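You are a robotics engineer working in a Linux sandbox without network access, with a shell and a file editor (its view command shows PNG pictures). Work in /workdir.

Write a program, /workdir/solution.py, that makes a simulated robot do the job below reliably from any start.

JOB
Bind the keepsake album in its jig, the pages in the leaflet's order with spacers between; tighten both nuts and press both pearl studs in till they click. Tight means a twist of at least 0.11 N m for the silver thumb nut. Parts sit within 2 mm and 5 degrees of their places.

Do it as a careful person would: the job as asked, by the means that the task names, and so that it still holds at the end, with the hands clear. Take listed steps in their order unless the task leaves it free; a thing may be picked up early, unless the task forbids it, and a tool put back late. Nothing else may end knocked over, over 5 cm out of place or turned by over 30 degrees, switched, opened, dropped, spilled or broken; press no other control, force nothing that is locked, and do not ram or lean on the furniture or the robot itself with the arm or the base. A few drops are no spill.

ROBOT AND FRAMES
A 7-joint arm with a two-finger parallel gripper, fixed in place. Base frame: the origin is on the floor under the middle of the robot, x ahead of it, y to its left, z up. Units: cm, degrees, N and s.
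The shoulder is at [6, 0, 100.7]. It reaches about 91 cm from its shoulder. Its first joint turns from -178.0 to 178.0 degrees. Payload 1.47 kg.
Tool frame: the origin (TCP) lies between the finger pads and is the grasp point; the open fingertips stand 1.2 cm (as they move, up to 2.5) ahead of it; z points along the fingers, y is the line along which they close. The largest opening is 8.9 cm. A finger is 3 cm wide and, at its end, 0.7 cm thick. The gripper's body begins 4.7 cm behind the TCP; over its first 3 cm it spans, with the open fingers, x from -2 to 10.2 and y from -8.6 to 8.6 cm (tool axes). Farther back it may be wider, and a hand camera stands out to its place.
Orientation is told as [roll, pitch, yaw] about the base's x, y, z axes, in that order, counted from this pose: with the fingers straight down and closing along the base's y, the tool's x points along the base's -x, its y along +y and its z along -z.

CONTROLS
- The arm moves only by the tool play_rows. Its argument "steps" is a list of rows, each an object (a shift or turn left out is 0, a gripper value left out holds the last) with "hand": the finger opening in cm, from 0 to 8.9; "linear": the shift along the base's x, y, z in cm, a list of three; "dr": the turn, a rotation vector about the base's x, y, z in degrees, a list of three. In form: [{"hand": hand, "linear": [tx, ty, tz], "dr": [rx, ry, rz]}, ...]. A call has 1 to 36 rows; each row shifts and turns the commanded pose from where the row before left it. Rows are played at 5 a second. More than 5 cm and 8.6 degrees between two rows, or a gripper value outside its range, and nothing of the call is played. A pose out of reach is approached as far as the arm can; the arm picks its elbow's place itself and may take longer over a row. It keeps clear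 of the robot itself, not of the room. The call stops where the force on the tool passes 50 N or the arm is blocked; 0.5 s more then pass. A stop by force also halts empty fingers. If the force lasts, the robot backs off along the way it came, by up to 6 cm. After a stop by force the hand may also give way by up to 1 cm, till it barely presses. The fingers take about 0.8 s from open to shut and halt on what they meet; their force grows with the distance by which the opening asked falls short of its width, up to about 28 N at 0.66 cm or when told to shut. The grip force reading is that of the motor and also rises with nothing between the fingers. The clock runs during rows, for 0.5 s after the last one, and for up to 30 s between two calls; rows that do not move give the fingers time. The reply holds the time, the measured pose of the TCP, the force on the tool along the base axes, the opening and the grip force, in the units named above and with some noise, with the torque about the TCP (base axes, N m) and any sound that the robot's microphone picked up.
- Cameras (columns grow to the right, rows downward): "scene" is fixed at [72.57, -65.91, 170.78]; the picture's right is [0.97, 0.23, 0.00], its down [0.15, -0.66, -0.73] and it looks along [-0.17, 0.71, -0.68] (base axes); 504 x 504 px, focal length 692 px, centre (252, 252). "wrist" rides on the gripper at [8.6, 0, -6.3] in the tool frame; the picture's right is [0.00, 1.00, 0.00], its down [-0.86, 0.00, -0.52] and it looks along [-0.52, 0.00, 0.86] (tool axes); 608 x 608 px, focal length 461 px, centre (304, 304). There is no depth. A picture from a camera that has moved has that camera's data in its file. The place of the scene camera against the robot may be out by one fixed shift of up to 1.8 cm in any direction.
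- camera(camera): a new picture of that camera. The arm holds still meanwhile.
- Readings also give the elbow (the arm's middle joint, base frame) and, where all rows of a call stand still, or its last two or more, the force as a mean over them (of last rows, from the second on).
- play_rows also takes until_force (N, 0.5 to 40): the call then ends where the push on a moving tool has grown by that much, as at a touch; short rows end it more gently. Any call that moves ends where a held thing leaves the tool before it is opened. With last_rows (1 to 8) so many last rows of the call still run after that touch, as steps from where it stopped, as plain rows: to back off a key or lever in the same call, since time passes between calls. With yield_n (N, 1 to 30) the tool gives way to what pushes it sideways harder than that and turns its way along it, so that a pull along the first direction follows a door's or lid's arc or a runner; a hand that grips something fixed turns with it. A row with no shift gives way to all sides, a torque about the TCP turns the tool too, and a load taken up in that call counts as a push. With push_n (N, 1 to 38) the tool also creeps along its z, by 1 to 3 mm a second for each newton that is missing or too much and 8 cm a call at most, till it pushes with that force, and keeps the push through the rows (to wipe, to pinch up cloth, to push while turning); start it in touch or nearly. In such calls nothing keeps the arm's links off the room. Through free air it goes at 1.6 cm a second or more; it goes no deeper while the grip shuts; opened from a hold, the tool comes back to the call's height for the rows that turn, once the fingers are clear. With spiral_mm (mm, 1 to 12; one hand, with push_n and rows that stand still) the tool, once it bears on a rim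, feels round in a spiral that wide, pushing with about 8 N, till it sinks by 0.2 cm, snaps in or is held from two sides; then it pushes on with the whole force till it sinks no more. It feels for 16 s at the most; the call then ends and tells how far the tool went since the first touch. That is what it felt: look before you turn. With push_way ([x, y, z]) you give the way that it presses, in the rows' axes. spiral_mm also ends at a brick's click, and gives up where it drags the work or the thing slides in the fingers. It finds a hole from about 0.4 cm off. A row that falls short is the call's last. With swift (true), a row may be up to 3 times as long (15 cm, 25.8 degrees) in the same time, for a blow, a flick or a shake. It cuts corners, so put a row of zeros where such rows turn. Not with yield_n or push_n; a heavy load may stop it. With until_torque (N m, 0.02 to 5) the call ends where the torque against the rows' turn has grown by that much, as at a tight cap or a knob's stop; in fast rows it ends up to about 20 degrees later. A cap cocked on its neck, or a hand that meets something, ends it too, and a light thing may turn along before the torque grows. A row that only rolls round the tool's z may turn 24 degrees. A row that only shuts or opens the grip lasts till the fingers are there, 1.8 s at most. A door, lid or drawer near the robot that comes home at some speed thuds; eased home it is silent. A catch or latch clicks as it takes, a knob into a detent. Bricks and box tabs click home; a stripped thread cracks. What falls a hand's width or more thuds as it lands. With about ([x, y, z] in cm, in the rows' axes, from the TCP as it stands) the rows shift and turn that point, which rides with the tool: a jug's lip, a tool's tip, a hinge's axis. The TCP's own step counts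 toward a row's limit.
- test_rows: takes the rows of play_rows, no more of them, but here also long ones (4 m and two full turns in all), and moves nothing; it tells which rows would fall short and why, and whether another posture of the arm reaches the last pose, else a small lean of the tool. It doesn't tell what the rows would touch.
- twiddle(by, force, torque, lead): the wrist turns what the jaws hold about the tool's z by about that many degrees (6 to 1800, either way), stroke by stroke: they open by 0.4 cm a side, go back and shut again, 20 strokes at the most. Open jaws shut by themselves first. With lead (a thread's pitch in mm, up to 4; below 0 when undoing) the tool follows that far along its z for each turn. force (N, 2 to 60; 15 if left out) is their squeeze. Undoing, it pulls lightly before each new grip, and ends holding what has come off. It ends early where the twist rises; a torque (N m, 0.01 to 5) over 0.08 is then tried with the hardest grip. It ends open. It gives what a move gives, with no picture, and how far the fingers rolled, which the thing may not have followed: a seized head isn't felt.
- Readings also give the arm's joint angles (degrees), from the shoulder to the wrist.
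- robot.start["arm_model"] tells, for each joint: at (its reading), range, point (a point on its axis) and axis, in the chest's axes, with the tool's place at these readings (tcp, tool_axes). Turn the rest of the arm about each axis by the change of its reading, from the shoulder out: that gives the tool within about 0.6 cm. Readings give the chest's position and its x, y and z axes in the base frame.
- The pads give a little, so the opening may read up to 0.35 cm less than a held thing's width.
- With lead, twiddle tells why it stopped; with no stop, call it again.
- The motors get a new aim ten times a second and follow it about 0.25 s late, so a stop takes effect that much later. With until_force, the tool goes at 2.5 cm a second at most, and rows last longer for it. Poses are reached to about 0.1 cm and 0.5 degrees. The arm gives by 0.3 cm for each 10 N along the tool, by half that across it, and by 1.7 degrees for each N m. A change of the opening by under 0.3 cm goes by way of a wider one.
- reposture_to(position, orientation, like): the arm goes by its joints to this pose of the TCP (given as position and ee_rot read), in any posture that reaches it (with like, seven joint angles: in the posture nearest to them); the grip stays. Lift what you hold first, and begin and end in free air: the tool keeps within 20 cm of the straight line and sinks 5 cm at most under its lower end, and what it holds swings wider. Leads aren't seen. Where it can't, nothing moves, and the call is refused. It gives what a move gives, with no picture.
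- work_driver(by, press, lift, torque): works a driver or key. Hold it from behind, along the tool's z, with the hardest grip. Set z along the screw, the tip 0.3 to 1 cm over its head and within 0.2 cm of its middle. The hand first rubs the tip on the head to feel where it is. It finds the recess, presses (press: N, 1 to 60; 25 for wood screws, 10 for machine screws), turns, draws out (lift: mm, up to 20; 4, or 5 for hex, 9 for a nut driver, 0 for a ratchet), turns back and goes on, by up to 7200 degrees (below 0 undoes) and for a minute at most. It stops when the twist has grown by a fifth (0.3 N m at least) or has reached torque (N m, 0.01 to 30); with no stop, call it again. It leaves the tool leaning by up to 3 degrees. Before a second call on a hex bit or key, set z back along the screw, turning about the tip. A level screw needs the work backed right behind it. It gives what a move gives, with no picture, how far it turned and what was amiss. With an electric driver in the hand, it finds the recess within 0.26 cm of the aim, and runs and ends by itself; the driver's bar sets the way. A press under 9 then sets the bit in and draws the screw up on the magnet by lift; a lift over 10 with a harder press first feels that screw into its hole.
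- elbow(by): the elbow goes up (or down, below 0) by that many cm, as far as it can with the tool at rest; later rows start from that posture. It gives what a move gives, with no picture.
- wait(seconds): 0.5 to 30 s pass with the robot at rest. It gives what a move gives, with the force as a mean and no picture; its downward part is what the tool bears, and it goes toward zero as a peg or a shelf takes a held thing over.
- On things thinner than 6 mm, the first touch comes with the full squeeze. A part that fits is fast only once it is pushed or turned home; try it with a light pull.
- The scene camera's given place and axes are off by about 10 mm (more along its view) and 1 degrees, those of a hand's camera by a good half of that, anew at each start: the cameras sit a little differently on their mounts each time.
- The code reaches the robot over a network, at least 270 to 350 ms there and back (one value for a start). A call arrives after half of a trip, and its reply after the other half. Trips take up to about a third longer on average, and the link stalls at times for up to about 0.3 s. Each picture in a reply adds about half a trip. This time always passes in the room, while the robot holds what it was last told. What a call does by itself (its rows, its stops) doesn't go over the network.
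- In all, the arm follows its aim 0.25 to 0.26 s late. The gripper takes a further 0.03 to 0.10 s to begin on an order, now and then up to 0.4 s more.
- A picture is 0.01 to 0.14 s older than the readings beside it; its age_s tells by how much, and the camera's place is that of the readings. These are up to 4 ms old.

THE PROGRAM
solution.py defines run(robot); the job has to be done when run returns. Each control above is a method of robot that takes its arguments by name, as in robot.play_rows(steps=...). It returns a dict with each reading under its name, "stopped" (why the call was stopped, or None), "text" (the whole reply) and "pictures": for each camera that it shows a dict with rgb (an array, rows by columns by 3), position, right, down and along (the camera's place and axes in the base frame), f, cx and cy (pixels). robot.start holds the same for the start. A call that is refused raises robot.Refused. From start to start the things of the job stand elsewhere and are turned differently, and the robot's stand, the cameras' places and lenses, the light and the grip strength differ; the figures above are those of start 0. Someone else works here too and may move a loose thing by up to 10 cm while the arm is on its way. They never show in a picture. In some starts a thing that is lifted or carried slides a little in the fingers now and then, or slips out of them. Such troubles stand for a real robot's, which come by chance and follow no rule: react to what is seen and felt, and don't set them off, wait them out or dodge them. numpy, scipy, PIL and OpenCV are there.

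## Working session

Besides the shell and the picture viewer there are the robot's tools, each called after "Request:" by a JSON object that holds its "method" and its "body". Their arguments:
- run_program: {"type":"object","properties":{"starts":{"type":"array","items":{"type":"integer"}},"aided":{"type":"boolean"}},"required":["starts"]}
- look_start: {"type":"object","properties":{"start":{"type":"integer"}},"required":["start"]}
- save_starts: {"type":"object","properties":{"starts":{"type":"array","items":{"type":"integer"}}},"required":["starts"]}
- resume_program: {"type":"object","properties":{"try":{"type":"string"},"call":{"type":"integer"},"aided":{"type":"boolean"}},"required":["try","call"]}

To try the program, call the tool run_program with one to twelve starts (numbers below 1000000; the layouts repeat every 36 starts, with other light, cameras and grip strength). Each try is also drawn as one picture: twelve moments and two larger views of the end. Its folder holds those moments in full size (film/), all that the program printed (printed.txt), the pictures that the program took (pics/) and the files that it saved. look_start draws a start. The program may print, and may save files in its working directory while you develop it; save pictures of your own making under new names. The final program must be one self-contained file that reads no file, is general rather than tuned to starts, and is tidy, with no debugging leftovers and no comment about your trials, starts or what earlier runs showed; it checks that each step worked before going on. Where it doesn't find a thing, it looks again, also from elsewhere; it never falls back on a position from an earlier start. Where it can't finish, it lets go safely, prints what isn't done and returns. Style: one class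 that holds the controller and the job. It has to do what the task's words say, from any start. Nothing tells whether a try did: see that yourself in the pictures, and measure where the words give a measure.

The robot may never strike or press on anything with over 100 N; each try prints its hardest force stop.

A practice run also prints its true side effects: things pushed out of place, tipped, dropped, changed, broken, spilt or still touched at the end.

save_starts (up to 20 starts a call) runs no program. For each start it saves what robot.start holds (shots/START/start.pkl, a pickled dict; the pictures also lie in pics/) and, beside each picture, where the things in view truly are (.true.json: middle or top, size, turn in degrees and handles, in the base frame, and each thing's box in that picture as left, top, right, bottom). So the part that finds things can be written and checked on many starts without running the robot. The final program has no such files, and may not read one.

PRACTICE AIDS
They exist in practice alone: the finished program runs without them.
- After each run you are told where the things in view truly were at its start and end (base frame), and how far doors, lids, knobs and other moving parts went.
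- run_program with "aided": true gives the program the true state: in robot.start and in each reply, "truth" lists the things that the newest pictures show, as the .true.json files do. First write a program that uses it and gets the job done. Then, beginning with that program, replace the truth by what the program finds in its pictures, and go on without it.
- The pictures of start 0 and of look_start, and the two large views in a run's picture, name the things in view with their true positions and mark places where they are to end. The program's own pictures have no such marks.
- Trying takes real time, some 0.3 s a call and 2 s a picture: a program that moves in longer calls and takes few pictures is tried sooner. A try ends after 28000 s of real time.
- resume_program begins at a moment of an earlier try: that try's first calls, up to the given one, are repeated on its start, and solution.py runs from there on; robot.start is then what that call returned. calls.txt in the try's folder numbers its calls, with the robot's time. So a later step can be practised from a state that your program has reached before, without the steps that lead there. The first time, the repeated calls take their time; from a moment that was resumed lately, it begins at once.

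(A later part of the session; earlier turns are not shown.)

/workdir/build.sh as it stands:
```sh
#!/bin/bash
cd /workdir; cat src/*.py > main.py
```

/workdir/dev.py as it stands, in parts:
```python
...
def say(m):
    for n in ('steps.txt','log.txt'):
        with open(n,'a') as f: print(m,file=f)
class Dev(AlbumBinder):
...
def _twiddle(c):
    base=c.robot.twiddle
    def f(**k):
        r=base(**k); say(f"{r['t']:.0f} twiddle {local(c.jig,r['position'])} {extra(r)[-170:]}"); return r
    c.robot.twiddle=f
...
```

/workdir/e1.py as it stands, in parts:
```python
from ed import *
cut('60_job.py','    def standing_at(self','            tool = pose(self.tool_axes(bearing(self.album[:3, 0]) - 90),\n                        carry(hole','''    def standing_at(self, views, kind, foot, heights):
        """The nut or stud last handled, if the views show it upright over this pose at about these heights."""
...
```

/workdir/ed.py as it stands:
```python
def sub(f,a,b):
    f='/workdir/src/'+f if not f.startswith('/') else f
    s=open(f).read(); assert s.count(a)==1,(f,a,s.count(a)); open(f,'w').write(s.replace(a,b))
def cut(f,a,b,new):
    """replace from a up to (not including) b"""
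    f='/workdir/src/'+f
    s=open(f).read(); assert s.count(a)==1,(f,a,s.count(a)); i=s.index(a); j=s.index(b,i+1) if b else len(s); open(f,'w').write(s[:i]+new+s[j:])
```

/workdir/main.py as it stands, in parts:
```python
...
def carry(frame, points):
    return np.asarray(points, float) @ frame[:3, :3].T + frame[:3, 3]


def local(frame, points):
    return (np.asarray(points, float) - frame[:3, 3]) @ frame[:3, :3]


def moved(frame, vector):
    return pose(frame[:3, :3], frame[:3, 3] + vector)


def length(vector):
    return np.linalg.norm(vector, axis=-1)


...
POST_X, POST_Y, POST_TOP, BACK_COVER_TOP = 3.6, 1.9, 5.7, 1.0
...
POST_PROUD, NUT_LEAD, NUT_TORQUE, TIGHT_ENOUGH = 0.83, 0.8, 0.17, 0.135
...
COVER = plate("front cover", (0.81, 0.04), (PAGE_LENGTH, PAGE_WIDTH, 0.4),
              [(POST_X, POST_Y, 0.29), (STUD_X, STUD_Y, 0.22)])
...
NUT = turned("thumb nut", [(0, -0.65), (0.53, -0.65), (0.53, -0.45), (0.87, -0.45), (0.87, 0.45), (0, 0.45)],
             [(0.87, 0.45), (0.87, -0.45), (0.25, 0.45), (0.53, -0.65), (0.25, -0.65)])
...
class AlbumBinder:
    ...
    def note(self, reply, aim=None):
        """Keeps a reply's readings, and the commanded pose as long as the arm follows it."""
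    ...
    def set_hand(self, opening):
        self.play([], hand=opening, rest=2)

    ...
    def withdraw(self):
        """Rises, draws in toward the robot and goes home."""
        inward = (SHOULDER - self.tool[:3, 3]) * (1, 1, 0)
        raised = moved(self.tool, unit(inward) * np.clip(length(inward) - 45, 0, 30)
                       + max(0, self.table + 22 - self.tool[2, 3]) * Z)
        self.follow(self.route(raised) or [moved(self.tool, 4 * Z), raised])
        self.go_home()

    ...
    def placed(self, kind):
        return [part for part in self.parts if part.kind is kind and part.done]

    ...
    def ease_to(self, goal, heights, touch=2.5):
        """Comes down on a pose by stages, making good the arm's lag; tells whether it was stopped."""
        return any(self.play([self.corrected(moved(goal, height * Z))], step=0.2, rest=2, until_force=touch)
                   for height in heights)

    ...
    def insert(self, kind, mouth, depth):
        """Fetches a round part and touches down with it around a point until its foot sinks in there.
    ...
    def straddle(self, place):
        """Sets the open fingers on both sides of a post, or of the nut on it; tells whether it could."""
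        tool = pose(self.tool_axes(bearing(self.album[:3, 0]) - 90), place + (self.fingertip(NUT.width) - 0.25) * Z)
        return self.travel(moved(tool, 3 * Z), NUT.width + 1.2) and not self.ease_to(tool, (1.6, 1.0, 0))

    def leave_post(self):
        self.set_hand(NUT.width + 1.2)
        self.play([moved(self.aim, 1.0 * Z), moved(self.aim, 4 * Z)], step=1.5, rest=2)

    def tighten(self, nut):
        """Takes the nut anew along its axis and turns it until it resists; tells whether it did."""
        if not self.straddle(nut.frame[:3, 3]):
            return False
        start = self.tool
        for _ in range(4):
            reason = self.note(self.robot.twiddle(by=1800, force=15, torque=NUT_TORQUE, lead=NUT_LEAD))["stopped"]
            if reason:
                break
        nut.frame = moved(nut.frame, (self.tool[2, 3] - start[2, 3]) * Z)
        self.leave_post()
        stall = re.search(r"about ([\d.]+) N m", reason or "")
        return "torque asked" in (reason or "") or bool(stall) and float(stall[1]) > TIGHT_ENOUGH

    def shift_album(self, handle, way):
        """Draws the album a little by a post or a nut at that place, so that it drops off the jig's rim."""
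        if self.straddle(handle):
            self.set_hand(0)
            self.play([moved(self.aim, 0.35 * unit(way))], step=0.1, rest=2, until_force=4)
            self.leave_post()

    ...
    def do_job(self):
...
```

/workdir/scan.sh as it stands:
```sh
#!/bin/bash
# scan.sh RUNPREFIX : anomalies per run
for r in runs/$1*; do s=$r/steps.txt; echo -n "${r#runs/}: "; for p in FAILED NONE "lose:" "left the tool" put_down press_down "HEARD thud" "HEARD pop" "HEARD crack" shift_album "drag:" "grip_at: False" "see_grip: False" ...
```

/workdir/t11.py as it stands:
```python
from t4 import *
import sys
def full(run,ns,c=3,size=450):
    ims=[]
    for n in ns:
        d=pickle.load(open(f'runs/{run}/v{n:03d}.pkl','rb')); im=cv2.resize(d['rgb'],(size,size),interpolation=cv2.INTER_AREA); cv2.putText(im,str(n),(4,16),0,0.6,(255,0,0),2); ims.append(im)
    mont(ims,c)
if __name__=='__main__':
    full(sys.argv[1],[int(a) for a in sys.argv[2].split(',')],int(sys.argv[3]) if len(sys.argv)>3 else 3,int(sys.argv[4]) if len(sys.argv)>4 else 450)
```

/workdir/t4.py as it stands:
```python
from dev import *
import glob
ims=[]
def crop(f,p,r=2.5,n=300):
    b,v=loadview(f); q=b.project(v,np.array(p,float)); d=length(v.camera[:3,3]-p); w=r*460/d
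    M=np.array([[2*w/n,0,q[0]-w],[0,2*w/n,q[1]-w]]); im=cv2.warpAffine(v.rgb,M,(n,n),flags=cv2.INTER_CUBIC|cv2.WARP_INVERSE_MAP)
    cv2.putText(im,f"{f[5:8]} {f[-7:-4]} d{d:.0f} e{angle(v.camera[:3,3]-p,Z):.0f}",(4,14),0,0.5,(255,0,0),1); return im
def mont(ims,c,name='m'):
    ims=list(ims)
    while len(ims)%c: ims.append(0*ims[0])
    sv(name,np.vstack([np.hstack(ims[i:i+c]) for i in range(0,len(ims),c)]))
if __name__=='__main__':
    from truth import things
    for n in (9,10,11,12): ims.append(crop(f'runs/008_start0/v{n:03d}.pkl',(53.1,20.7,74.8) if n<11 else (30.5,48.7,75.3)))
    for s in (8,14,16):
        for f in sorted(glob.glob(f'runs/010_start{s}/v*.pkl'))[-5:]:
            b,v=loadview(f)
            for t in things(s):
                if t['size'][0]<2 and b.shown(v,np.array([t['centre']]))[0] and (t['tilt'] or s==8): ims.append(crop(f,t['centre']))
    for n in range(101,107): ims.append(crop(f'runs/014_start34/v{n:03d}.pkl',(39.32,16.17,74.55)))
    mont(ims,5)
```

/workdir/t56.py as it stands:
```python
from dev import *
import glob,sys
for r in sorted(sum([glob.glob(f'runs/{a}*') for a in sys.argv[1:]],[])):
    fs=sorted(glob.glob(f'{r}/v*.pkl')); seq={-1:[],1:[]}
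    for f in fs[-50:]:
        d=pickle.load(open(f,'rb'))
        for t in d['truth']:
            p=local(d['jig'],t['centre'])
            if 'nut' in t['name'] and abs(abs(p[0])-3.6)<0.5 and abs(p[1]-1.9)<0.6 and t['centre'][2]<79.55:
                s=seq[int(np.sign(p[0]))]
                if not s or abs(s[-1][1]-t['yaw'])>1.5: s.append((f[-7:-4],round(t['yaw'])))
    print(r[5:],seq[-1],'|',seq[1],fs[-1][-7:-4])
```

```bash
cd /workdir; python - <<'E'
from ed import *
cut('60_job.py','''    def tighten(self, nut):''','''    def shift_album(self''','''    def tighten(self, nut):
        """Takes the nut anew along its axis and follows it down until it resists; tells whether it did."""
        if not self.straddle(nut.frame[:3, 3]):
            return False
        lowest = min(nut.frame[2, 3], carry(self.placed(COVER)[0].frame, (0, POST_Y, 0.6))[2])
        over = self.tool[2, 3] - nut.frame[2, 3]
        for _ in range(4):
            reason = self.note(self.robot.twiddle(by=1800, force=15, torque=NUT_TORQUE, lead=NUT_LEAD))["stopped"]
            sunk = self.reading.get("fingers rolled", 0) / 360 * NUT_LEAD / 10
            nut.frame = moved(nut.frame, max(-sunk, lowest - nut.frame[2, 3]) * Z)
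            if reason:
                break
            self.ease_to(moved(self.tool, (nut.frame[2, 3] + over - self.tool[2, 3]) * Z), (0,))
        self.leave_post()
        stall = re.search(r"about ([\\d.]+) N m", reason or "")
        return "torque asked" in (reason or "") or bool(stall) and float(stall[1]) > TIGHT_ENOUGH

''')
E
./build.sh; diff <(grep -v self.dbg main.py) fallback2.py
cat > undo.py <<'E'
import sys; sys.path.insert(0,'/workdir')
from dev import *
import dev
def nut_yaw(robot,nut):
    ts=[t for t in robot.camera(camera='wrist')['truth'] if 'nut' in t['name'] and length(np.array(t['centre'])-nut.frame[:3,3])<2]
    return ts[0]['yaw'] if ts else np.nan
def run(robot):
    c=Dev(robot); dev._twiddle(c); c.do_job(); print('t',c.reading['t'])
    for nut in sorted(c.placed(NUT),key=lambda n:local(c.jig,n.frame[:3,3])[0]):
        c.straddle(nut.frame[:3,3]); y0=nut_yaw(robot,nut); c.set_hand(0); out=[]
        for k in range(22):
            r=robot.play_rows(steps=[{'dr':[0,0,2.5*(k>0)]},{}])
            T=np.mean([r['wrist_torque'][2]]+[robot.wait(seconds=0.5)['wrist_torque'][2] for _ in range(2)])
            d=(nut_yaw(robot,nut)-y0+180)%360-180; out.append(f"{T*100:.0f}/{d:.0f}/{r['opening']*100-170:.0f}")
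            if d>8 and k>3: break
        c.note(r); say('UNDO '+' '.join(out)); c.leave_post()
    c.withdraw()
E
cp undo.py solution.py
```

```text
1737c1737
<         """Takes the nut anew along its axis and follows it down until it resists; tells whether it did."""
---
>         """Takes the nut anew along its axis and turns it until it resists; tells whether it did."""
1740,1741c1740
<         lowest = min(nut.frame[2, 3], carry(self.placed(COVER)[0].frame, (0, POST_Y, 0.6))[2])
<         over = self.tool[2, 3] - nut.frame[2, 3]
---
>         start = self.tool
1744,1745d1742
<             sunk = self.reading.get("fingers rolled", 0) / 360 * NUT_LEAD / 10
<             nut.frame = moved(nut.frame, max(-sunk, lowest - nut.frame[2, 3]) * Z)
1748c1745
<             self.ease_to(moved(self.tool, (nut.frame[2, 3] + over - self.tool[2, 3]) * Z), (0,))
---
>         nut.frame = moved(nut.frame, (self.tool[2, 3] - start[2, 3]) * Z)
```

Request:
{"method": "run_program", "body": {"starts": [251,252,253,266,267,268,269,270], "aided": true}}

```text
start 251: the program ran to its end; ended at 1673 s after 674 calls; force stops 0; side effects: none; picture: runs/055_start251/film.png
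truly, at the start (base frame, cm): spacer strip middle [39.2, 24.5, 75.8], turned -37.0 degrees; pink page middle [77.4, -0.7, 75.9], turned -47.0 degrees; spacer strip middle [41.6, 27.7, 75.8], turned -37.0 degrees; yellow page middle [74.2, 14.9, 75.9], turned -47.0 degrees; spacer strip middle [44.1, 30.8, 75.8], turned -37.0 degrees; green page middle [68.3, -2.1, 75.9], turned 135.0 degrees; spacer strip middle [46.5, 34.0, 75.8], turned -37.0 degrees; blue page middle [68.2, 9.3, 75.9], turned -47.0 degrees; spacer strip middle [48.9, 37.2, 75.8], turned -37.0 degrees; purple page middle [58.2, 6.1, 75.9], turned 165.0 degrees; spacer strip middle [51.4, 40.4, 75.8], turned -37.0 degrees; front cover middle [86.7, 6.0, 75.5], turned -80.0 degrees; silver thumb nut middle [47.7, 12.9, 74.5], turned -17.0 degrees; pearl stud middle [54.9, 52.5, 74.8], turned -77.0 degrees; silver thumb nut middle [49.8, 49.1, 74.5], turned 53.0 degrees; pearl stud middle [56.5, 55.7, 74.8], turned -140.0 degrees
truly, at the end (base frame, cm): pink page middle [59.4, 25.2, 75.7], turned -45.0 degrees; spacer strip middle [60.8, 26.5, 75.8], turned -45.0 degrees; yellow page middle [59.5, 25.2, 76.3], turned -45.0 degrees; spacer strip middle [60.8, 26.5, 76.4], turned -45.0 degrees; green page middle [59.5, 25.2, 76.9], turned -45.0 degrees; spacer strip middle [60.8, 26.5, 77.0], turned -45.0 degrees; blue page middle [59.5, 25.2, 77.6], turned -45.0 degrees; spacer strip middle [60.8, 26.5, 77.6], turned -45.0 degrees; purple page middle [59.5, 25.2, 78.2], turned -45.0 degrees; spacer strip middle [60.8, 26.5, 78.2], turned -45.0 degrees; front cover middle [59.5, 25.2, 78.7], turned -45.0 degrees; silver thumb nut middle [58.3, 29.1, 79.4], turned -156.0 degrees; pearl stud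 middle [56.1, 27.4, 79.4], turned 180.0 degrees; silver thumb nut middle [63.4, 24.0, 79.4], turned -65.0 degrees; pearl stud middle [61.7, 21.9, 79.4], turned -51.0 degrees; spacer rest middle [42.8, 34.3, 74.8], turned -37.0 degrees
The album is bound.
t 1525.2

start 252: the program ran to its end; ended at 2208 s after 894 calls; force stops 0; side effects: none; picture: runs/055_start252/film.png
truly, at the start (base frame, cm): spacer strip middle [33.7, 38.4, 75.8], turned -45.0 degrees; pink page middle [77.6, 9.1, 75.9], turned -46.0 degrees; spacer strip middle [36.6, 41.2, 75.8], turned -45.0 degrees; yellow page middle [74.1, 24.6, 75.9], turned -46.0 degrees; spacer strip middle [39.4, 44.0, 75.8], turned -45.0 degrees; green page middle [71.6, 3.5, 75.9], turned -46.0 degrees; spacer strip middle [42.3, 46.8, 75.8], turned -45.0 degrees; blue page middle [68.2, 19.0, 75.9], turned -46.0 degrees; spacer strip middle [45.1, 49.6, 75.8], turned -45.0 degrees; purple page middle [62.3, 13.3, 75.9], turned -46.0 degrees; spacer strip middle [48.0, 52.5, 75.8], turned -45.0 degrees; front cover middle [88.8, 16.9, 75.3], turned -71.0 degrees; silver thumb nut middle [30.5, 48.7, 75.3], turned 90.0 degrees; pearl stud middle [53.1, 20.7, 74.8], turned -13.0 degrees; silver thumb nut middle [34.7, 54.0, 75.3], turned 35.0 degrees; pearl stud middle [51.2, 61.0, 74.8], turned 92.0 degrees
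truly, at the end (base frame, cm): pink page middle [55.8, 35.8, 75.7], turned -44.0 degrees; yellow page middle [55.8, 35.8, 76.3], turned -44.0 degrees; green page middle [55.8, 35.8, 76.9], turned -44.0 degrees; blue page middle [55.8, 35.8, 77.6], turned -44.0 degrees; purple page middle [55.8, 35.8, 78.2], turned -45.0 degrees; front cover middle [55.9, 35.9, 78.7], turned -45.0 degrees; silver thumb nut middle [54.6, 39.7, 79.4], turned -30.0 degrees; pearl stud middle [52.5, 38.0, 79.4], turned -43.0 degrees; silver thumb nut middle [59.7, 34.6, 79.4], turned -84.0 degrees; pearl stud middle [58.0, 32.5, 79.4], turned 62.0 degrees; back cover middle [55.8, 35.8, 77.2], turned -44.0 degrees; spacer rest middle [38.7, 47.6, 74.8], turned -45.0 degrees
The album is bound.
t 2065.0

start 253: the program ran to its end; ended at 1755 s after 711 calls; force stops 0; side effects: none; picture: runs/055_start253/film.png
truly, at the start (base frame, cm): spacer strip middle [35.2, 29.8, 75.8], turned -42.0 degrees; pink page middle [74.7, 1.4, 75.9], turned -45.0 degrees; spacer strip middle [37.9, 32.7, 75.8], turned -42.0 degrees; yellow page middle [70.8, 16.7, 75.9], turned -45.0 degrees; spacer strip middle [40.6, 35.7, 75.8], turned -42.0 degrees; green page middle [69.0, -4.5, 75.9], turned -45.0 degrees; spacer strip middle [43.3, 38.6, 75.8], turned -42.0 degrees; blue page middle [65.1, 10.9, 75.9], turned -45.0 degrees; spacer strip middle [46.0, 41.5, 75.8], turned -42.0 degrees; purple page middle [59.3, 5.1, 75.9], turned -45.0 degrees; spacer strip middle [48.7, 44.5, 75.8], turned -42.0 degrees; front cover middle [86.8, 6.4, 75.6], turned 76.0 degrees; silver thumb nut middle [45.6, 24.6, 74.5], turned -88.0 degrees; pearl stud middle [51.1, 17.5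, 74.8], turned 71.0 degrees; silver thumb nut middle [57.2, 16.0, 74.5], turned -13.0 degrees; pearl stud middle [53.1, 57.2, 74.8], turned -2.0 degrees
truly, at the end (base frame, cm): pink page middle [55.9, 28.7, 75.7], turned -45.0 degrees; yellow page middle [55.9, 28.7, 76.3], turned -45.0 degrees; green page middle [55.9, 28.7, 77.0], turned -45.0 degrees; spacer strip middle [57.2, 30.0, 77.0], turned -45.0 degrees; blue page middle [55.9, 28.7, 77.6], turned -45.0 degrees; spacer strip middle [57.2, 30.0, 77.6], turned -45.0 degrees; purple page middle [55.9, 28.7, 78.2], turned -45.0 degrees; front cover middle [55.9, 28.7, 78.7], turned -45.0 degrees; silver thumb nut middle [54.7, 32.6, 79.4], turned 151.0 degrees; pearl stud middle [52.5, 30.9, 79.4], turned 41.0 degrees; silver thumb nut middle [59.8, 27.5, 79.4], turned -163.0 degrees; pearl stud middle [58.0, 25.3, 79.4], turned -90.0 degrees; back cover middle [55.9, 28.7, 77.2], turned -45.0 degrees; spacer rest middle [39.7, 39.2, 74.8], turned -42.0 degrees; album leaflet middle [72.1, 40.7, 87.3], turned -45.0 degrees
The album is bound.
t 1619.7

start 266: the program ran to its end; ended at 1453 s after 558 calls; force stops 0; side effects: none; picture: runs/055_start266/film.png
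truly, at the start (base frame, cm): spacer strip middle [30.8, 26.9, 75.8], turned -45.0 degrees; pink page middle [68.8, 1.1, 75.9], turned -51.0 degrees; spacer strip middle [33.6, 29.8, 75.8], turned -45.0 degrees; yellow page middle [66.7, 16.8, 75.9], turned -51.0 degrees; spacer strip middle [36.4, 32.6, 75.8], turned -45.0 degrees; green page middle [60.8, -4.3, 75.9], turned 113.0 degrees; spacer strip middle [39.2, 35.4, 75.8], turned -45.0 degrees; blue page middle [60.3, 11.7, 75.9], turned -51.0 degrees; spacer strip middle [42.1, 38.3, 75.8], turned -45.0 degrees; purple page middle [53.9, 6.6, 75.9], turned -51.0 degrees; spacer strip middle [44.9, 41.1, 75.8], turned -45.0 degrees; front cover middle [80.0, 8.7, 75.2], turned 73.0 degrees; silver thumb nut middle [36.0, 50.2, 74.8], turned -119.0 degrees; pearl stud middle [45.1, 47.8, 74.8], turned 119.0 degrees; silver thumb nut middle [45.6, 23.4, 74.5], turned 61.0 degrees; pearl stud middle [50.3, 16.2, 74.8], turned -94.0 degrees
truly, at the end (base frame, cm): spacer strip middle [53.6, 26.5, 75.2], turned -44.0 degrees; pink page middle [52.3, 25.1, 75.7], turned -44.0 degrees; yellow page middle [52.4, 25.1, 76.3], turned -44.0 degrees; spacer strip middle [53.6, 26.5, 76.4], turned -44.0 degrees; green page middle [52.4, 25.1, 76.9], turned -44.0 degrees; blue page middle [52.3, 25.2, 77.6], turned -44.0 degrees; purple page middle [52.3, 25.2, 78.2], turned -45.0 degrees; front cover middle [52.3, 25.2, 78.7], turned -45.0 degrees; silver thumb nut middle [56.3, 24.0, 79.4], turned -157.0 degrees; pearl stud middle [54.5, 21.9, 79.4], turned 0.0 degrees; silver thumb nut middle [51.1, 29.0, 79.4], turned -57.0 degrees; pearl stud middle [49.0, 27.3, 79.4], turned -123.0 degrees; back cover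 middle [52.3, 25.2, 77.2], turned -44.0 degrees; spacer rest middle [35.6, 36.2, 74.8], turned -45.0 degrees; album leaflet middle [68.6, 37.2, 87.3], turned -45.0 degrees; page rest middle [64.5, 6.4, 74.8], turned -51.0 degrees
The album is bound.
t 1353.9

start 267: the program ran to its end; ended at 1475 s after 606 calls; force stops 0; side effects: none; picture: runs/055_start267/film.png
truly, at the start (base frame, cm): spacer strip middle [31.7, 15.3, 75.8], turned -45.0 degrees; pink page middle [74.1, -10.5, 75.9], turned -43.0 degrees; spacer strip middle [34.6, 18.2, 75.8], turned -45.0 degrees; yellow page middle [69.8, 4.8, 75.9], turned -43.0 degrees; spacer strip middle [37.4, 21.0, 75.8], turned -45.0 degrees; green page middle [68.5, -16.5, 75.9], turned -43.0 degrees; spacer strip middle [40.2, 23.8, 75.8], turned -45.0 degrees; blue page middle [64.2, -1.2, 75.9], turned -43.0 degrees; spacer strip middle [43.0, 26.6, 75.8], turned -45.0 degrees; purple page middle [58.6, -7.2, 75.9], turned -43.0 degrees; spacer strip middle [45.9, 29.5, 75.8], turned -45.0 degrees; front cover middle [86.4, -3.3, 75.3], turned -175.0 degrees; silver thumb nut middle [48.4, 9.0, 74.5], turned -28.0 degrees; pearl stud middle [53.1, 24.8, 74.8], turned 44.0 degrees; silver thumb nut middle [53.1, 2.6, 74.5], turned 130.0 degrees; pearl stud middle [26.3, 32.0, 74.8], turned 34.0 degrees
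truly, at the end (base frame, cm): spacer strip middle [57.2, 16.0, 75.2], turned -45.0 degrees; pink page middle [55.9, 14.6, 75.7], turned -44.0 degrees; yellow page middle [55.8, 14.6, 76.3], turned -44.0 degrees; spacer strip middle [57.2, 15.9, 76.4], turned -44.0 degrees; green page middle [55.8, 14.6, 76.9], turned -44.0 degrees; spacer strip middle [57.1, 15.9, 77.0], turned -44.0 degrees; blue page middle [55.8, 14.6, 77.6], turned -45.0 degrees; spacer strip middle [57.1, 15.9, 77.6], turned -45.0 degrees; purple page middle [55.9, 14.6, 78.2], turned -45.0 degrees; spacer strip middle [57.2, 16.0, 78.2], turned -45.0 degrees; front cover middle [55.9, 14.6, 78.7], turned -45.0 degrees; silver thumb nut middle [54.6, 18.4, 79.4], turned -135.0 degrees; pearl stud middle [58.0, 11.3, 79.4], turned -17.0 degrees; silver thumb nut middle [59.8, 13.4, 79.4], turned -7.0 degrees; pearl stud middle [52.5, 16.7, 79.4], turned 64.0 degrees; spacer rest middle [36.6, 24.6, 74.8], turned -45.0 degrees
The album is bound.
t 1373.8

start 268: the program ran to its end; ended at 1621 s after 665 calls; force stops 0; side effects: none; picture: runs/055_start268/film.png
truly, at the start (base frame, cm): spacer strip middle [33.6, 36.0, 75.8], turned -47.0 degrees; pink page middle [73.0, 9.8, 75.9], turned -46.0 degrees; spacer strip middle [36.5, 38.7, 75.8], turned -47.0 degrees; yellow page middle [69.4, 25.3, 75.9], turned -46.0 degrees; spacer strip middle [39.5, 41.4, 75.8], turned -47.0 degrees; green page middle [67.1, 4.1, 75.9], turned -46.0 degrees; spacer strip middle [42.4, 44.1, 75.8], turned -47.0 degrees; blue page middle [63.5, 19.6, 75.9], turned -46.0 degrees; spacer strip middle [45.3, 46.9, 75.8], turned -47.0 degrees; purple page middle [57.6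, 13.9, 75.9], turned -46.0 degrees; spacer strip middle [48.3, 49.6, 75.8], turned -47.0 degrees; front cover middle [82.7, 16.3, 75.6], turned -46.0 degrees; silver thumb nut middle [50.6, 62.3, 74.5], turned 95.0 degrees; pearl stud middle [46.2, 29.3, 74.8], turned -73.0 degrees; silver thumb nut middle [32.0, 52.5, 74.9], turned 49.0 degrees; pearl stud middle [47.8, 58.3, 74.8], turned 52.0 degrees
truly, at the end (base frame, cm): pink page middle [55.8, 35.8, 75.7], turned -45.0 degrees; yellow page middle [55.8, 35.8, 76.3], turned -45.0 degrees; green page middle [55.8, 35.8, 76.9], turned -44.0 degrees; blue page middle [55.8, 35.8, 77.6], turned -44.0 degrees; purple page middle [55.8, 35.8, 78.2], turned -44.0 degrees; front cover middle [55.9, 35.9, 78.7], turned -44.0 degrees; silver thumb nut middle [59.7, 34.7, 79.4], turned -83.0 degrees; pearl stud middle [52.5, 38.0, 79.4], turned -43.0 degrees; silver thumb nut middle [54.6, 39.7, 79.4], turned -147.0 degrees; pearl stud middle [58.0, 32.5, 79.4], turned 56.0 degrees; back cover middle [55.8, 35.8, 77.2], turned -44.0 degrees; spacer rest middle [38.8, 45.1, 74.8], turned -47.0 degrees; page rest middle [68.3, 14.7, 74.8], turned -46.0 degrees
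The album is bound.
t 1495.9

start 269: the program ran to its end; ended at 1550 s after 611 calls; force stops 0; side effects: none; picture: runs/055_start269/film.png
truly, at the start (base frame, cm): spacer strip middle [31.2, 17.4, 75.8], turned -52.0 degrees; pink page middle [77.9, -12.4, 75.9], turned -50.0 degrees; spacer strip middle [34.3, 19.8, 75.8], turned -52.0 degrees; yellow page middle [70.9, 5.4, 75.9], turned -45.0 degrees; spacer strip middle [37.5, 22.3, 75.8], turned -52.0 degrees; green page middle [68.7, -15.8, 75.9], turned -45.0 degrees; spacer strip middle [40.6, 24.8, 75.8], turned -52.0 degrees; blue page middle [65.0, -0.3, 75.9], turned -45.0 degrees; spacer strip middle [43.7, 27.3, 75.8], turned -52.0 degrees; purple page middle [59.2, -6.1, 75.9], turned -45.0 degrees; spacer strip middle [46.9, 29.8, 75.8], turned -52.0 degrees; front cover middle [86.3, -0.8, 74.7], turned -170.0 degrees; silver thumb nut middle [49.9, 2.2, 74.5], turned -146.0 degrees; pearl stud middle [47.9, 8.2, 74.8], turned 168.0 degrees; silver thumb nut middle [56.9, 21.4, 74.5], turned -174.0 degrees; pearl stud middle [44.8, 14.7, 74.8], turned 161.0 degrees
truly, at the end (base frame, cm): spacer strip middle [57.1, 16.0, 75.2], turned -45.0 degrees; pink page middle [55.8, 14.6, 75.7], turned -45.0 degrees; spacer strip middle [57.2, 15.9, 75.8], turned -45.0 degrees; yellow page middle [55.8, 14.6, 76.3], turned -45.0 degrees; spacer strip middle [57.1, 15.9, 76.4], turned -44.0 degrees; green page middle [55.8, 14.6, 76.9], turned -44.0 degrees; spacer strip middle [57.1, 15.9, 77.0], turned -44.0 degrees; blue page middle [55.8, 14.6, 77.6], turned -44.0 degrees; spacer strip middle [57.1, 15.9, 77.6], turned -44.0 degrees; purple page middle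 [55.8, 14.6, 78.2], turned -44.0 degrees; spacer strip middle [57.1, 16.0, 78.2], turned -44.0 degrees; front cover middle [55.8, 14.7, 78.7], turned -45.0 degrees; silver thumb nut middle [54.6, 18.5, 79.4], turned 102.0 degrees; pearl stud middle [58.0, 11.3, 79.4], turned 168.0 degrees; silver thumb nut middle [59.7, 13.4, 79.4], turned -162.0 degrees; pearl stud middle [52.5, 16.8, 79.4], turned 131.0 degrees
The album is bound.
t 1437.9

start 270: the program ran to its end; ended at 1502 s after 619 calls; force stops 0; side effects: none; picture: runs/055_start270/film.png
truly, at the start (base frame, cm): spacer strip middle [35.6, 34.9, 75.8], turned -40.0 degrees; pink page middle [74.1, 11.3, 75.9], turned -49.0 degrees; spacer strip middle [38.2, 38.0, 75.8], turned -40.0 degrees; yellow page middle [71.3, 26.9, 75.9], turned -49.0 degrees; spacer strip middle [40.8, 41.0, 75.8], turned -40.0 degrees; green page middle [67.9, 5.9, 75.9], turned -49.0 degrees; spacer strip middle [43.3, 44.1, 75.8], turned -40.0 degrees; blue page middle [65.1, 21.5, 75.9], turned -49.0 degrees; spacer strip middle [45.9, 47.2, 75.8], turned -40.0 degrees; purple page middle [59.0, 16.1, 75.9], turned -49.0 degrees; spacer strip middle [48.5, 50.2, 75.8], turned -40.0 degrees; front cover middle [85.0, 14.2, 75.8], turned 108.0 degrees; silver thumb nut middle [23.4, 44.6, 74.5], turned -28.0 degrees; pearl stud middle [49.2, 28.8, 74.8], turned 36.0 degrees; silver thumb nut middle [30.4, 51.6, 74.5], turned 158.0 degrees; pearl stud middle [26.6, 49.6, 74.8], turned 40.0 degrees
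truly, at the end (base frame, cm): pink page middle [55.8, 35.7, 75.7], turned -45.0 degrees; yellow page middle [55.8, 35.8, 76.3], turned -44.0 degrees; green page middle [55.9, 35.8, 76.9], turned -45.0 degrees; blue page middle [55.8, 35.8, 77.6], turned -45.0 degrees; purple page middle [55.8, 35.8, 78.2], turned -44.0 degrees; front cover middle [55.8, 35.8, 78.7], turned -45.0 degrees; silver thumb nut middle [54.6, 39.7, 79.4], turned -151.0 degrees; pearl stud middle [52.5, 38.0, 79.4], turned 65.0 degrees; silver thumb nut middle [59.7, 34.6, 79.4], turned 46.0 degrees; pearl stud middle [58.0, 32.5, 79.4], turned 40.0 degrees; back cover middle [55.8, 35.8, 77.2], turned -45.0 degrees; spacer rest middle [39.7, 44.6, 74.8], turned -40.0 degrees; page rest middle [69.5, 16.4, 74.8], turned -49.0 degrees
The album is bound.
t 1401.6
```

```bash
cd /workdir; cp fallback2.py solution.py; for r in runs/055*; do echo $r; grep -h -E "twiddle.*(stopped|ped:)|UNDO" $r/log.txt | sed 's/the twist at the wrist rose to the//' | cut -c1-220; done
```

```text
runs/055_start251
995 twiddle [-3.53  2.03  7.97] fingers rolled: 17.0 | strokes: 2 | stopped:  torque asked for
1239 twiddle [3.49 2.02 7.76] fingers rolled: 164.0 | strokes: 3 | stopped:  torque asked for
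1269 twiddle [-3.64  1.91  7.81] fingers rolled: 17.0 | strokes: 2 | stopped:  torque asked for
1294 twiddle [3.57 2.08 7.62] fingers rolled: 11.0 | strokes: 2 | stopped:  torque asked for
UNDO 1/0/5 1/0/5 -2/0/2 -2/1/2 -1/2/2 -2/4/2 -6/7/2 -4/9/2
UNDO -0/0/10 -3/0/10 -6/1/10 -5/1/10 -4/2/10 -5/2/10 -3/3/10 -3/3/6 -3/3/6 3/3/6 -3/3/3 -6/4/3 -7/5/3 -6/6/3 -8/8/3 -6/10/3
runs/055_start252
991 twiddle [-3.56  2.04  7.96] fingers rolled: 184.0 | strokes: 4 | stopped:  torque asked for
1241 twiddle [3.65 2.06 7.91] fingers rolled: 146.0 | strokes: 3 | stopped:  torque asked for
1268 twiddle [-3.55  2.11  7.78] fingers rolled: 2.0 | strokes: 2 | stopped:  torque asked for
1293 twiddle [3.65 1.99 7.82] fingers rolled: 22.0 | strokes: 2 | stopped:  torque asked for
UNDO 0/0/12 -4/1/12 -6/2/12 -5/3/12 -6/4/12 -4/4/12 -4/5/12 -2/5/12 -1/5/7 -0/6/7 1/6/7 -1/6/0 -1/6/0 -5/7/0 -7/9/0
UNDO 3/0/7 1/0/7 -3/1/2 -4/1/2 -4/2/2 -5/3/2 -4/6/2 -4/9/2
runs/055_start253
1058 twiddle [-3.56  2.07  7.65] fingers rolled: 183.0 | strokes: 4 | stopped:  torque asked for
1280 twiddle [3.6  2.01 8.07] fingers rolled: 1051.0 | strokes: 8 | stopped:  torque asked for
1308 twiddle [-3.61  2.05  7.78] fingers rolled: 11.0 | strokes: 2 | stopped:  torque asked for
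1334 twiddle [3.55 2.02 7.77] fingers rolled: 11.0 | strokes: 2 | stopped:  torque asked for
UNDO 0/0/5 -5/1/9 -3/2/9 -4/3/9 -5/4/9 -4/4/9 -3/5/9 -2/5/9 -1/5/9 -1/5/7 1/5/7 1/5/1 -5/5/1 -1/6/1 -5/7/1 -3/9/1
UNDO -4/0/2 -1/2/2 -1/5/2 -3/7/2 0/10/2
runs/055_start266
868 twiddle [-3.5   2.08  7.69] fingers rolled: 184.0 | strokes: 4 | stopped:  torque asked for
1120 twiddle [3.55 2.02 7.62] fingers rolled: 108.0 | strokes: 3 | stopped:  torque asked for
1147 twiddle [-3.63  2.05  7.84] fingers rolled: 2.0 | strokes: 2 | stopped:  torque asked for
1171 twiddle [3.55 2.07 7.71] fingers rolled: 2.0 | strokes: 2 | stopped:  torque asked for
UNDO -3/0/7 -4/3/7 -6/5/7 -4/8/7 -4/11/7
UNDO 2/-1/1 -1/-1/1 -3/0/1 -3/1/1 -0/2/1 -4/5/1 -5/7/1 -6/10/1
runs/055_start267
863 twiddle [-3.49  2.07  7.89] fingers rolled: 1040.0 | strokes: 8 | stopped: it turns too hard, or the strokes slip, at about 0.15 N m
1106 twiddle [3.57 1.87 7.99] fingers rolled: 132.0 | strokes: 3 | stopped:  torque asked for
1137 twiddle [-3.65  2.03  7.88] fingers rolled: 64.0 | strokes: 3 | stopped:  torque asked for
1162 twiddle [3.56 2.09 7.81] fingers rolled: 2.0 | strokes: 2 | stopped:  torque asked for
UNDO 0/0/7 -6/2/7 -5/5/7 -5/7/7 -5/10/7
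UNDO -1/0/6 -3/0/6 -1/0/6 -2/1/3 -6/1/3 -5/2/3 -4/3/3 -7/5/3 -5/7/3 -5/10/3
runs/055_start268
910 twiddle [-3.66  1.98  7.97] fingers rolled: 146.0 | strokes: 3 | stopped:  torque asked for
1168 twiddle [3.51 2.04 7.84] fingers rolled: 146.0 | strokes: 3 | stopped:  torque asked for
1195 twiddle [-3.57  2.16  7.71] fingers rolled: 18.0 | strokes: 2 | stopped:  torque asked for
1222 twiddle [3.6  2.11 7.73] fingers rolled: 23.0 | strokes: 2 | stopped:  torque asked for
UNDO 2/0/9 -3/1/9 -1/1/6 -3/1/6 -6/1/1 -5/1/1 -3/2/1 -6/4/1 -6/6/1 -6/8/1 -5/11/1
UNDO 3/0/4 -1/0/4 -4/1/0 -4/2/0 -2/2/0 -5/4/0 -4/7/0 -2/9/0
runs/055_start269
913 twiddle [-3.55  1.98  7.93] fingers rolled: 17.0 | strokes: 2 | stopped:  torque asked for
1206 twiddle [3.6  1.97 7.86] fingers rolled: 122.0 | strokes: 3 | stopped:  torque asked for
1235 twiddle [-3.54  2.1   7.86] fingers rolled: 17.0 | strokes: 2 | stopped:  torque asked for
1259 twiddle [3.56 2.04 7.83] fingers rolled: 1.0 | strokes: 2 | stopped:  torque asked for
UNDO -1/0/10 -1/1/5 -2/1/5 -2/1/5 -3/1/4 -1/2/4 -3/3/4 -6/5/4 -5/8/4 -5/10/4
UNDO -0/1/0 -7/2/0 -6/3/0 -5/6/0 -6/8/0 -6/11/0
runs/055_start270
909 twiddle [-3.78  1.97  7.99] fingers rolled: 131.0 | strokes: 3 | stopped:  torque asked for
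1146 twiddle [3.71 1.92 7.87] fingers rolled: 101.0 | strokes: 3 | stopped:  torque asked for
1173 twiddle [-3.56  2.02  7.79] fingers rolled: 22.0 | strokes: 2 | stopped:  torque asked for
1198 twiddle [3.57 2.   7.75] fingers rolled: 1.0 | strokes: 2 | stopped:  torque asked for
UNDO 1/0/5 -1/0/5 -0/1/5 -1/1/5 -3/1/0 -6/2/0 -6/3/0 -8/5/0 -7/7/0 -5/10/0
UNDO -2/0/5 -5/2/5 -4/5/5 -4/7/5 -4/9/5
```

```bash
cd /workdir; python t56.py 055; grep -E " v(8[0-9]|9[0-9]) |HEARD" runs/047_start227/steps.txt | cut -c1-150 | tail -42; ./scan.sh 055
```

```text
055_start251 [('068', -135), ('077', -164)] | [('077', -76)] 102
055_start252 [('124', -39)] | [('124', -93)] 173
055_start253 [('081', 131), ('090', 134), ('107', 142)] | [('090', 172), ('107', -174)] 121
055_start266 [('060', -63), ('071', -69)] | [('071', -168)] 090
055_start267 [('064', -82), ('073', -145)] | [('073', -17)] 100
055_start268 [('064', -153), ('075', -158)] | [('075', -91)] 104
055_start269 [('066', 123), ('080', 92)] | [('080', -172)] 101
055_start270 [('062', -160)] | [('071', 37)] 092
1224 v82 changes: [[-13.5, -11.6]]
1224 v82 lose: pearl stud was [-27.31 -18.9    1.5 ] now [[-29.4, -6.2, 0.9], [-32.3, -17.0, 0.9], [-13.5, -11.6, 0.9]]
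1224 v82 examine: False pearl stud [-27.31 -18.9    1.5 ] yaw 45.0 tilt [ 0.1 -0.1]
1237 v84 examine: True pearl stud [-32.15 -17.04   0.76] yaw -113.7 tilt [-16.7 -88.4]
1237 v84 pick: None pearl stud [-32.15 -17.04   0.76] yaw -113.7 tilt [-16.7 -88.4]
1261 v85 grip_at: True pearl stud [-32.15 -17.04   0.76] yaw -113.7 tilt [-16.7 -88.4] lean 22 yaw -249 d0.44 o1.47 [ 0.52 -0.03  2.25] pitch 68.2 rol
1261 v86 see_grip: True [0.62 0.02 2.18] pitch 68.3 roll -0.0 (array([1.  , 0.83, 1.  , 1.  ]), np.float64(0.0))
1282 v86 put_down: [  1.97 -11.06   7.72] lean 56 yaw -75
1290 v86 go_home: [  37.  -14.   -3.  117.   -1.   78. -101.]
1301 v88 examine: True pearl stud [  0.3  -10.27   0.31] yaw 45.0 tilt [-0. -0.]
1320 v89 grip_at: True pearl stud [  0.3  -10.27   0.31] yaw 45.0 tilt [-0. -0.] lean 0 yaw -105 d0.32 o1.51 [ 0.1  -0.    2.31] pitch 0.3 roll -0.0
1322 v90 see_grip: True [-0.15 -0.03  2.1 ] pitch -2.3 roll -0.0 (array([1.  , 1.  , 0.45, 0.21]), np.float64(0.0))
1333 v90 ease_to: stopped at [-0.11  0.07 -0.42] F [0.1, -0.2, 0.3] stopped in row 6: the force on the tool 
1342 v92 ease_to: stopped at [ 0.07 -0.02 -0.04] F [-0.2, 0.3, 0.4] stopped in row 4: the force on the tool 
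1351 v94 ease_to: stopped at [-0.01 -0.02 -0.05] F [-0.1, -0.1, 0.8] stopped in row 4: the force on the tool 
1360 v96 ease_to: stopped at [ 0.05  0.04 -0.04] F [-0.4, 0.0, 0.3] stopped in row 4: the force on the tool 
1369 v98 ease_to: stopped at [ 0.06  0.1  -0.05] F [-0.8, -0.2, 1.1] stopped in row 5: the force on the tool 
1453.4 HEARD snap
1551.6 HEARD snap
055_start251: lose:=2; put_down=1; swivel: True=1; slide_rest=3; 
055_start252: FAILED=3; lose:=19; put_down=2; grip_at: False=1; slide_rest=2; 
055_start253: lose:=7; put_down=1; grip_at: False=1; swivel: True=1; slide_rest=3; 
055_start266: 
055_start267: lose:=2; 
055_start268: lose:=2; put_down=1; 
055_start269: lose:=1; 
055_start270: lose:=1; slide_rest=3; 
```

```bash
cd /workdir; n=$(grep -n " v90 view_album\| v9[0-2] view_album" runs/055_start253/log.txt | head -1 | cut -d: -f1); tail -n +$n runs/055_start253/log.txt | grep -v UNDO | awk '!/ play / || ($0 ~ /play \[ ?-?[2-5]\.[0-9]* +-?[0-3]\.[0-9]* +[678]\./)' | sed 's/ \[[- 0-9]*\]$//' | cut -c1-150 | head -70; python t11.py 055_start253 92,109 >/dev/null 2>&1
```

```text
1348 v92 view_album: [-0.08  0.19  4.95] yaw -0.6 tilt [-3.7  0.2]
1367 v96 changes:
1367 v96 lose: pearl stud was [5.31 0.64 5.72] now [[-22.3, 18.0, 0.9], [4.4, -10.8, 0.9], [-4.9, 2.9, 5.8]]
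1367 v96 examine: False pearl stud [5.31 0.64 5.72] yaw 45.0 tilt [0. 0.]
1392 v100 changes:
1392 v100 lose: pearl stud was [-4.88  2.89  5.75] now [[-22.3, 18.0, 0.9], [4.4, -10.8, 0.9]]
1392 v100 examine: False pearl stud [-4.88  2.89  5.75] yaw 45.0 tilt [0. 0.]
1408 v101 go_home: [  37.  -15.   -4.  117.   -1.   78. -101.]
1413 v102 examine: True pearl stud [  4.6  -11.2    0.75] yaw 45.0 tilt [-0.  0.]
1432 v103 grip_at: True pearl stud [  4.6  -11.2    0.75] yaw 45.0 tilt [-0.  0.] lean 0 yaw -105 d0.32 o1.48 [0.07 0.04 2.24] pitch 0.1 roll -0.2
1435 v104 see_grip: True [0.1  0.02 2.16] pitch -0.5 roll 0.0 (array([1.  , 0.91]), np.float64(0.0))
1440 play [-3.53 -0.65  8.65] lag [0.05 0.11 0.11] [-0.2  0.2  0.3]  F [-0.7, -0.5, -0.2] o 1.48
1442 play [-3.67 -0.77  8.53] lag [0.04 0.09 0.07] [-0.3  0.3 -0. ]  F [0.0, -0.6, -0.7] o 1.48
1443 play [-3.7  -0.84  8.29] lag [-0.05  0.04  0.06] [-0.4 -0.1  0.1]  F [-0.2, 0.2, -0.5] o 1.48
1445 play [-3.69 -0.79  7.94] lag  [-0.1 -0.3  0.3] stopped in row 4: the force on the tool  F [1.3, 0.2, 0.9] o 1.48
1445 v104 ease_to: stopped at [-0.04 -0.03  0.  ] F [1.3, 0.2, 0.9] stopped in row 4: the force on the tool 
1447 play [-3.7  -0.81  8.25] lag [-0.02 -0.01  0.01] [-0.1  0.1  0. ]  F [0.4, 0.2, 0.4] o 1.48
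1450 play [-4.03 -0.6   8.78] lag [ 0.12 -0.03 -0.03] [-0.   0.4  0. ]  F [-0.2, -0.6, 0.0] o 1.48
1451 play [-4.03 -0.86  8.41] lag [ 0.01 -0.05  0.05] [ 0.2  0.4 -0.4]  F [-0.1, 0.6, 0.3] o 1.48
1453 play [-4.05 -0.68  8.29] lag [ 0.07 -0.09  0.05] [-0.1  0.1 -0.3]  F [-0.8, 1.2, -0.2] o 1.48
1454.9 HEARD snap
1455 play [-3.95 -0.7   7.58] lag  [-0.1  0.4 -0.2] stopped in row 7: the force on the tool  F [1.2, 0.4, 0.1] o 1.48
1455 v106 ease_to: stopped at [ 0.06  0.05 -0.36] F [1.2, 0.4, 0.1] stopped in row 7: the force on the tool 
1456 play [-3.96 -0.69  7.58] lag [ 0.01 -0.01 -0.  ] [0. 0. 0.]  F [-0.5, 0.2, -0.5] o 2.37
1458 v106 insert: True pearl stud mouth [-3.99 -0.67  5.02] foot [-3.92 -0.59  7.79]
1466 play [-4.   -0.75  8.72] lag [-0.02 -0.05 -0.06] [-0.  -0.4 -0. ]  F [0.3, -0.7, 0.8] o 0.0
1468 play [-3.96 -0.6   8.54] lag [ 0.12 -0.01  0.12] [0. 0. 0.]  F [-2.0, -1.7, 10.7] o 0.0
1469 v106 push_stud: [-3.99 -0.67  5.02] wanted 1 clicks 1
1483 v109 view_album: [-0.06  0.19  4.95] yaw -1.1 tilt [-3.4  0.2]
1494 v111 examine: True pearl stud [-22.07  18.22   0.75] yaw 45.0 tilt [0. 0.]
1494 v111 pick: None pearl stud [-22.07  18.22   0.75] yaw 45.0 tilt [0. 0.]
1519 v112 grip_at: True pearl stud [-22.07  18.22   0.75] yaw 45.0 tilt [0. 0.] lean 20 yaw -15 d0.44 o1.43 [0.52 0.11 2.4 ] pitch -20.3 roll 0.3
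1519 v113 see_grip: True [0.5  0.03 2.31] pitch -16.7 roll 0.0 (array([1.  , 1.  , 0.91]), np.float64(0.0))
1538 v113 put_down: [-0.22 -9.81  8.22] lean 16 yaw -75
1547 v115 examine: True pearl stud [ -0.06 -10.07   0.75] yaw 45.0 tilt [-0. -0.]
1567 v116 grip_at: True pearl stud [ -0.06 -10.07   0.75] yaw 45.0 tilt [-0. -0.] lean 0 yaw -105 d0.32 o1.46 [-0.05  0.09  2.43] pitch -0.1 roll -0.3
1570 v117 see_grip: True [-0.02  0.02  2.37] pitch 1.1 roll 0.0 (array([0.92, 1.  ]), np.float64(0.0))
1575 play [ 4.15 -0.72  8.92] lag [ 0.01 -0.01  0.06] [-0.2 -0.3  0.2]  F [0.0, -0.1, -0.7] o 1.46
1577 play [ 4.12 -0.87  8.64] lag [-0.05 -0.05  0.07] [-0.1  0.1  0.3]  F [0.0, 0.3, -0.7] o 1.46
1578 play [ 4.17 -0.79  8.43] lag [-0.04 -0.04  0.1 ] [-0.2 -0.2 -0.1]  F [0.0, 0.2, -0.9] o 1.46
1580 play [ 4.14 -0.83  8.12] lag  [ 0.  -0.5 -0.1] stopped in row 5: the force on the tool  F [-0.3, 0.1, 0.2] o 1.46
1580 v117 ease_to: stopped at [-0.03 -0.02  0.01] F [-0.3, 0.1, 0.2] stopped in row 5: the force on the tool 
1582 play [ 4.19 -0.89  8.43] lag [-0.06  0.06  0.01] [0. 0. 0.]  F [-0.1, 0.7, -0.1] o 1.46
1585 play [ 3.86 -0.68  8.86] lag [0.06 0.11 0.07] [ 0.   0.3 -0. ]  F [0.6, -0.3, -1.0] o 1.46
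1586 play [ 3.83 -0.74  8.77] lag [ 0.11  0.13 -0.03] [ 0.1  0.5 -0. ]  F [0.9, -0.1, 0.0] o 1.46
1588 play [ 3.84 -0.76  8.49] lag [ 0.14  0.17 -0.05] [-0.3  0.1 -0. ]  F [0.2, 0.6, -0.5] o 1.46
1590.3 HEARD snap
1590 play [ 3.78 -0.91  7.79] lag  [-0.2 -0.1 -0.1] stopped in row 6: the force on the tool  F [1.3, 0.0, 0.3] o 1.46
1590 v119 ease_to: stopped at [-0.02 -0.12 -0.33] F [1.3, 0.0, 0.3] stopped in row 6: the force on the tool 
1592 play [ 3.66 -0.96  7.81] lag [-0.04 -0.13 -0.02] [0. 0. 0.]  F [-0.2, 0.7, 0.0] o 2.35
1594 v119 insert: True pearl stud mouth [ 3.82 -0.78  4.99] foot [ 3.8  -0.96  7.75]
1601 play [ 3.81 -0.82  8.6 ] lag [ 0.04 -0.08 -0.09] [0.  0.1 0.4]  F [0.6, -0.7, 2.2] o 0.0
1603 play [ 3.82 -0.77  8.57] lag [ 0.1  -0.06 -0.06] [0. 0. 0.]  F [-3.7, -2.2, 10.2] o 0.0
1605 v119 push_stud: [ 3.82 -0.78  4.99] wanted 2 clicks 2
1615 v121 view_album: [-0.07  0.21  4.99] yaw -0.9 tilt [-3.3  0.2]
1615 v121 seat_album: done
1620 v121 go_home: [  36.  -14.   -3.  117.   -1.   78. -102.]
1630 play [-3.67  2.    8.92] lag [-0.06  0.08 -0.16] [-0.2 -0.2 -0.2]  F [0.5, 0.0, 0.2] o 2.87
1632 play [-3.86  2.16  7.89] lag [ 0.07 -0.1  -0.21] [ 0.1 -0.2 -0.2]  F [-0.9, -0.3, -0.7] o 2.87
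1635 play [-3.68  2.17  7.89] lag [ 0.08  0.09 -0.21] [0. 0. 0.]  F [-0.1, -2.2, 1.9] o 1.75
1707 play [-3.72  2.14  7.74] lag [-0.02  0.04  0.11] [0. 0. 0.]  F [0.9, 1.3, 0.9] o 2.91
1717 play [3.53 2.2  8.79] lag [-0.04  0.02  0.08] [-0.2 -0.1  0.3]  F [-0.1, -0.5, 0.0] o 2.95
1720 play [3.72 2.16 7.78] lag [0.02 0.15 0.09] [-0.2  0.1  0.3]  F [0.6, 0.0, -0.2] o 2.95
1722 play [3.67 2.18 7.78] lag [0.04 0.09 0.09] [0. 0. 0.]  F [-0.9, 1.1, -0.5] o 1.72
1747 play [3.67 2.13 7.8 ] lag [-0.02  0.    0.04] [0. 0. 0.]  F [-0.7, 1.0, 0.5] o 2.94
1754 v121 go_home: [  40.  -14.   -7.  117.   -2.   78. -101.]
```

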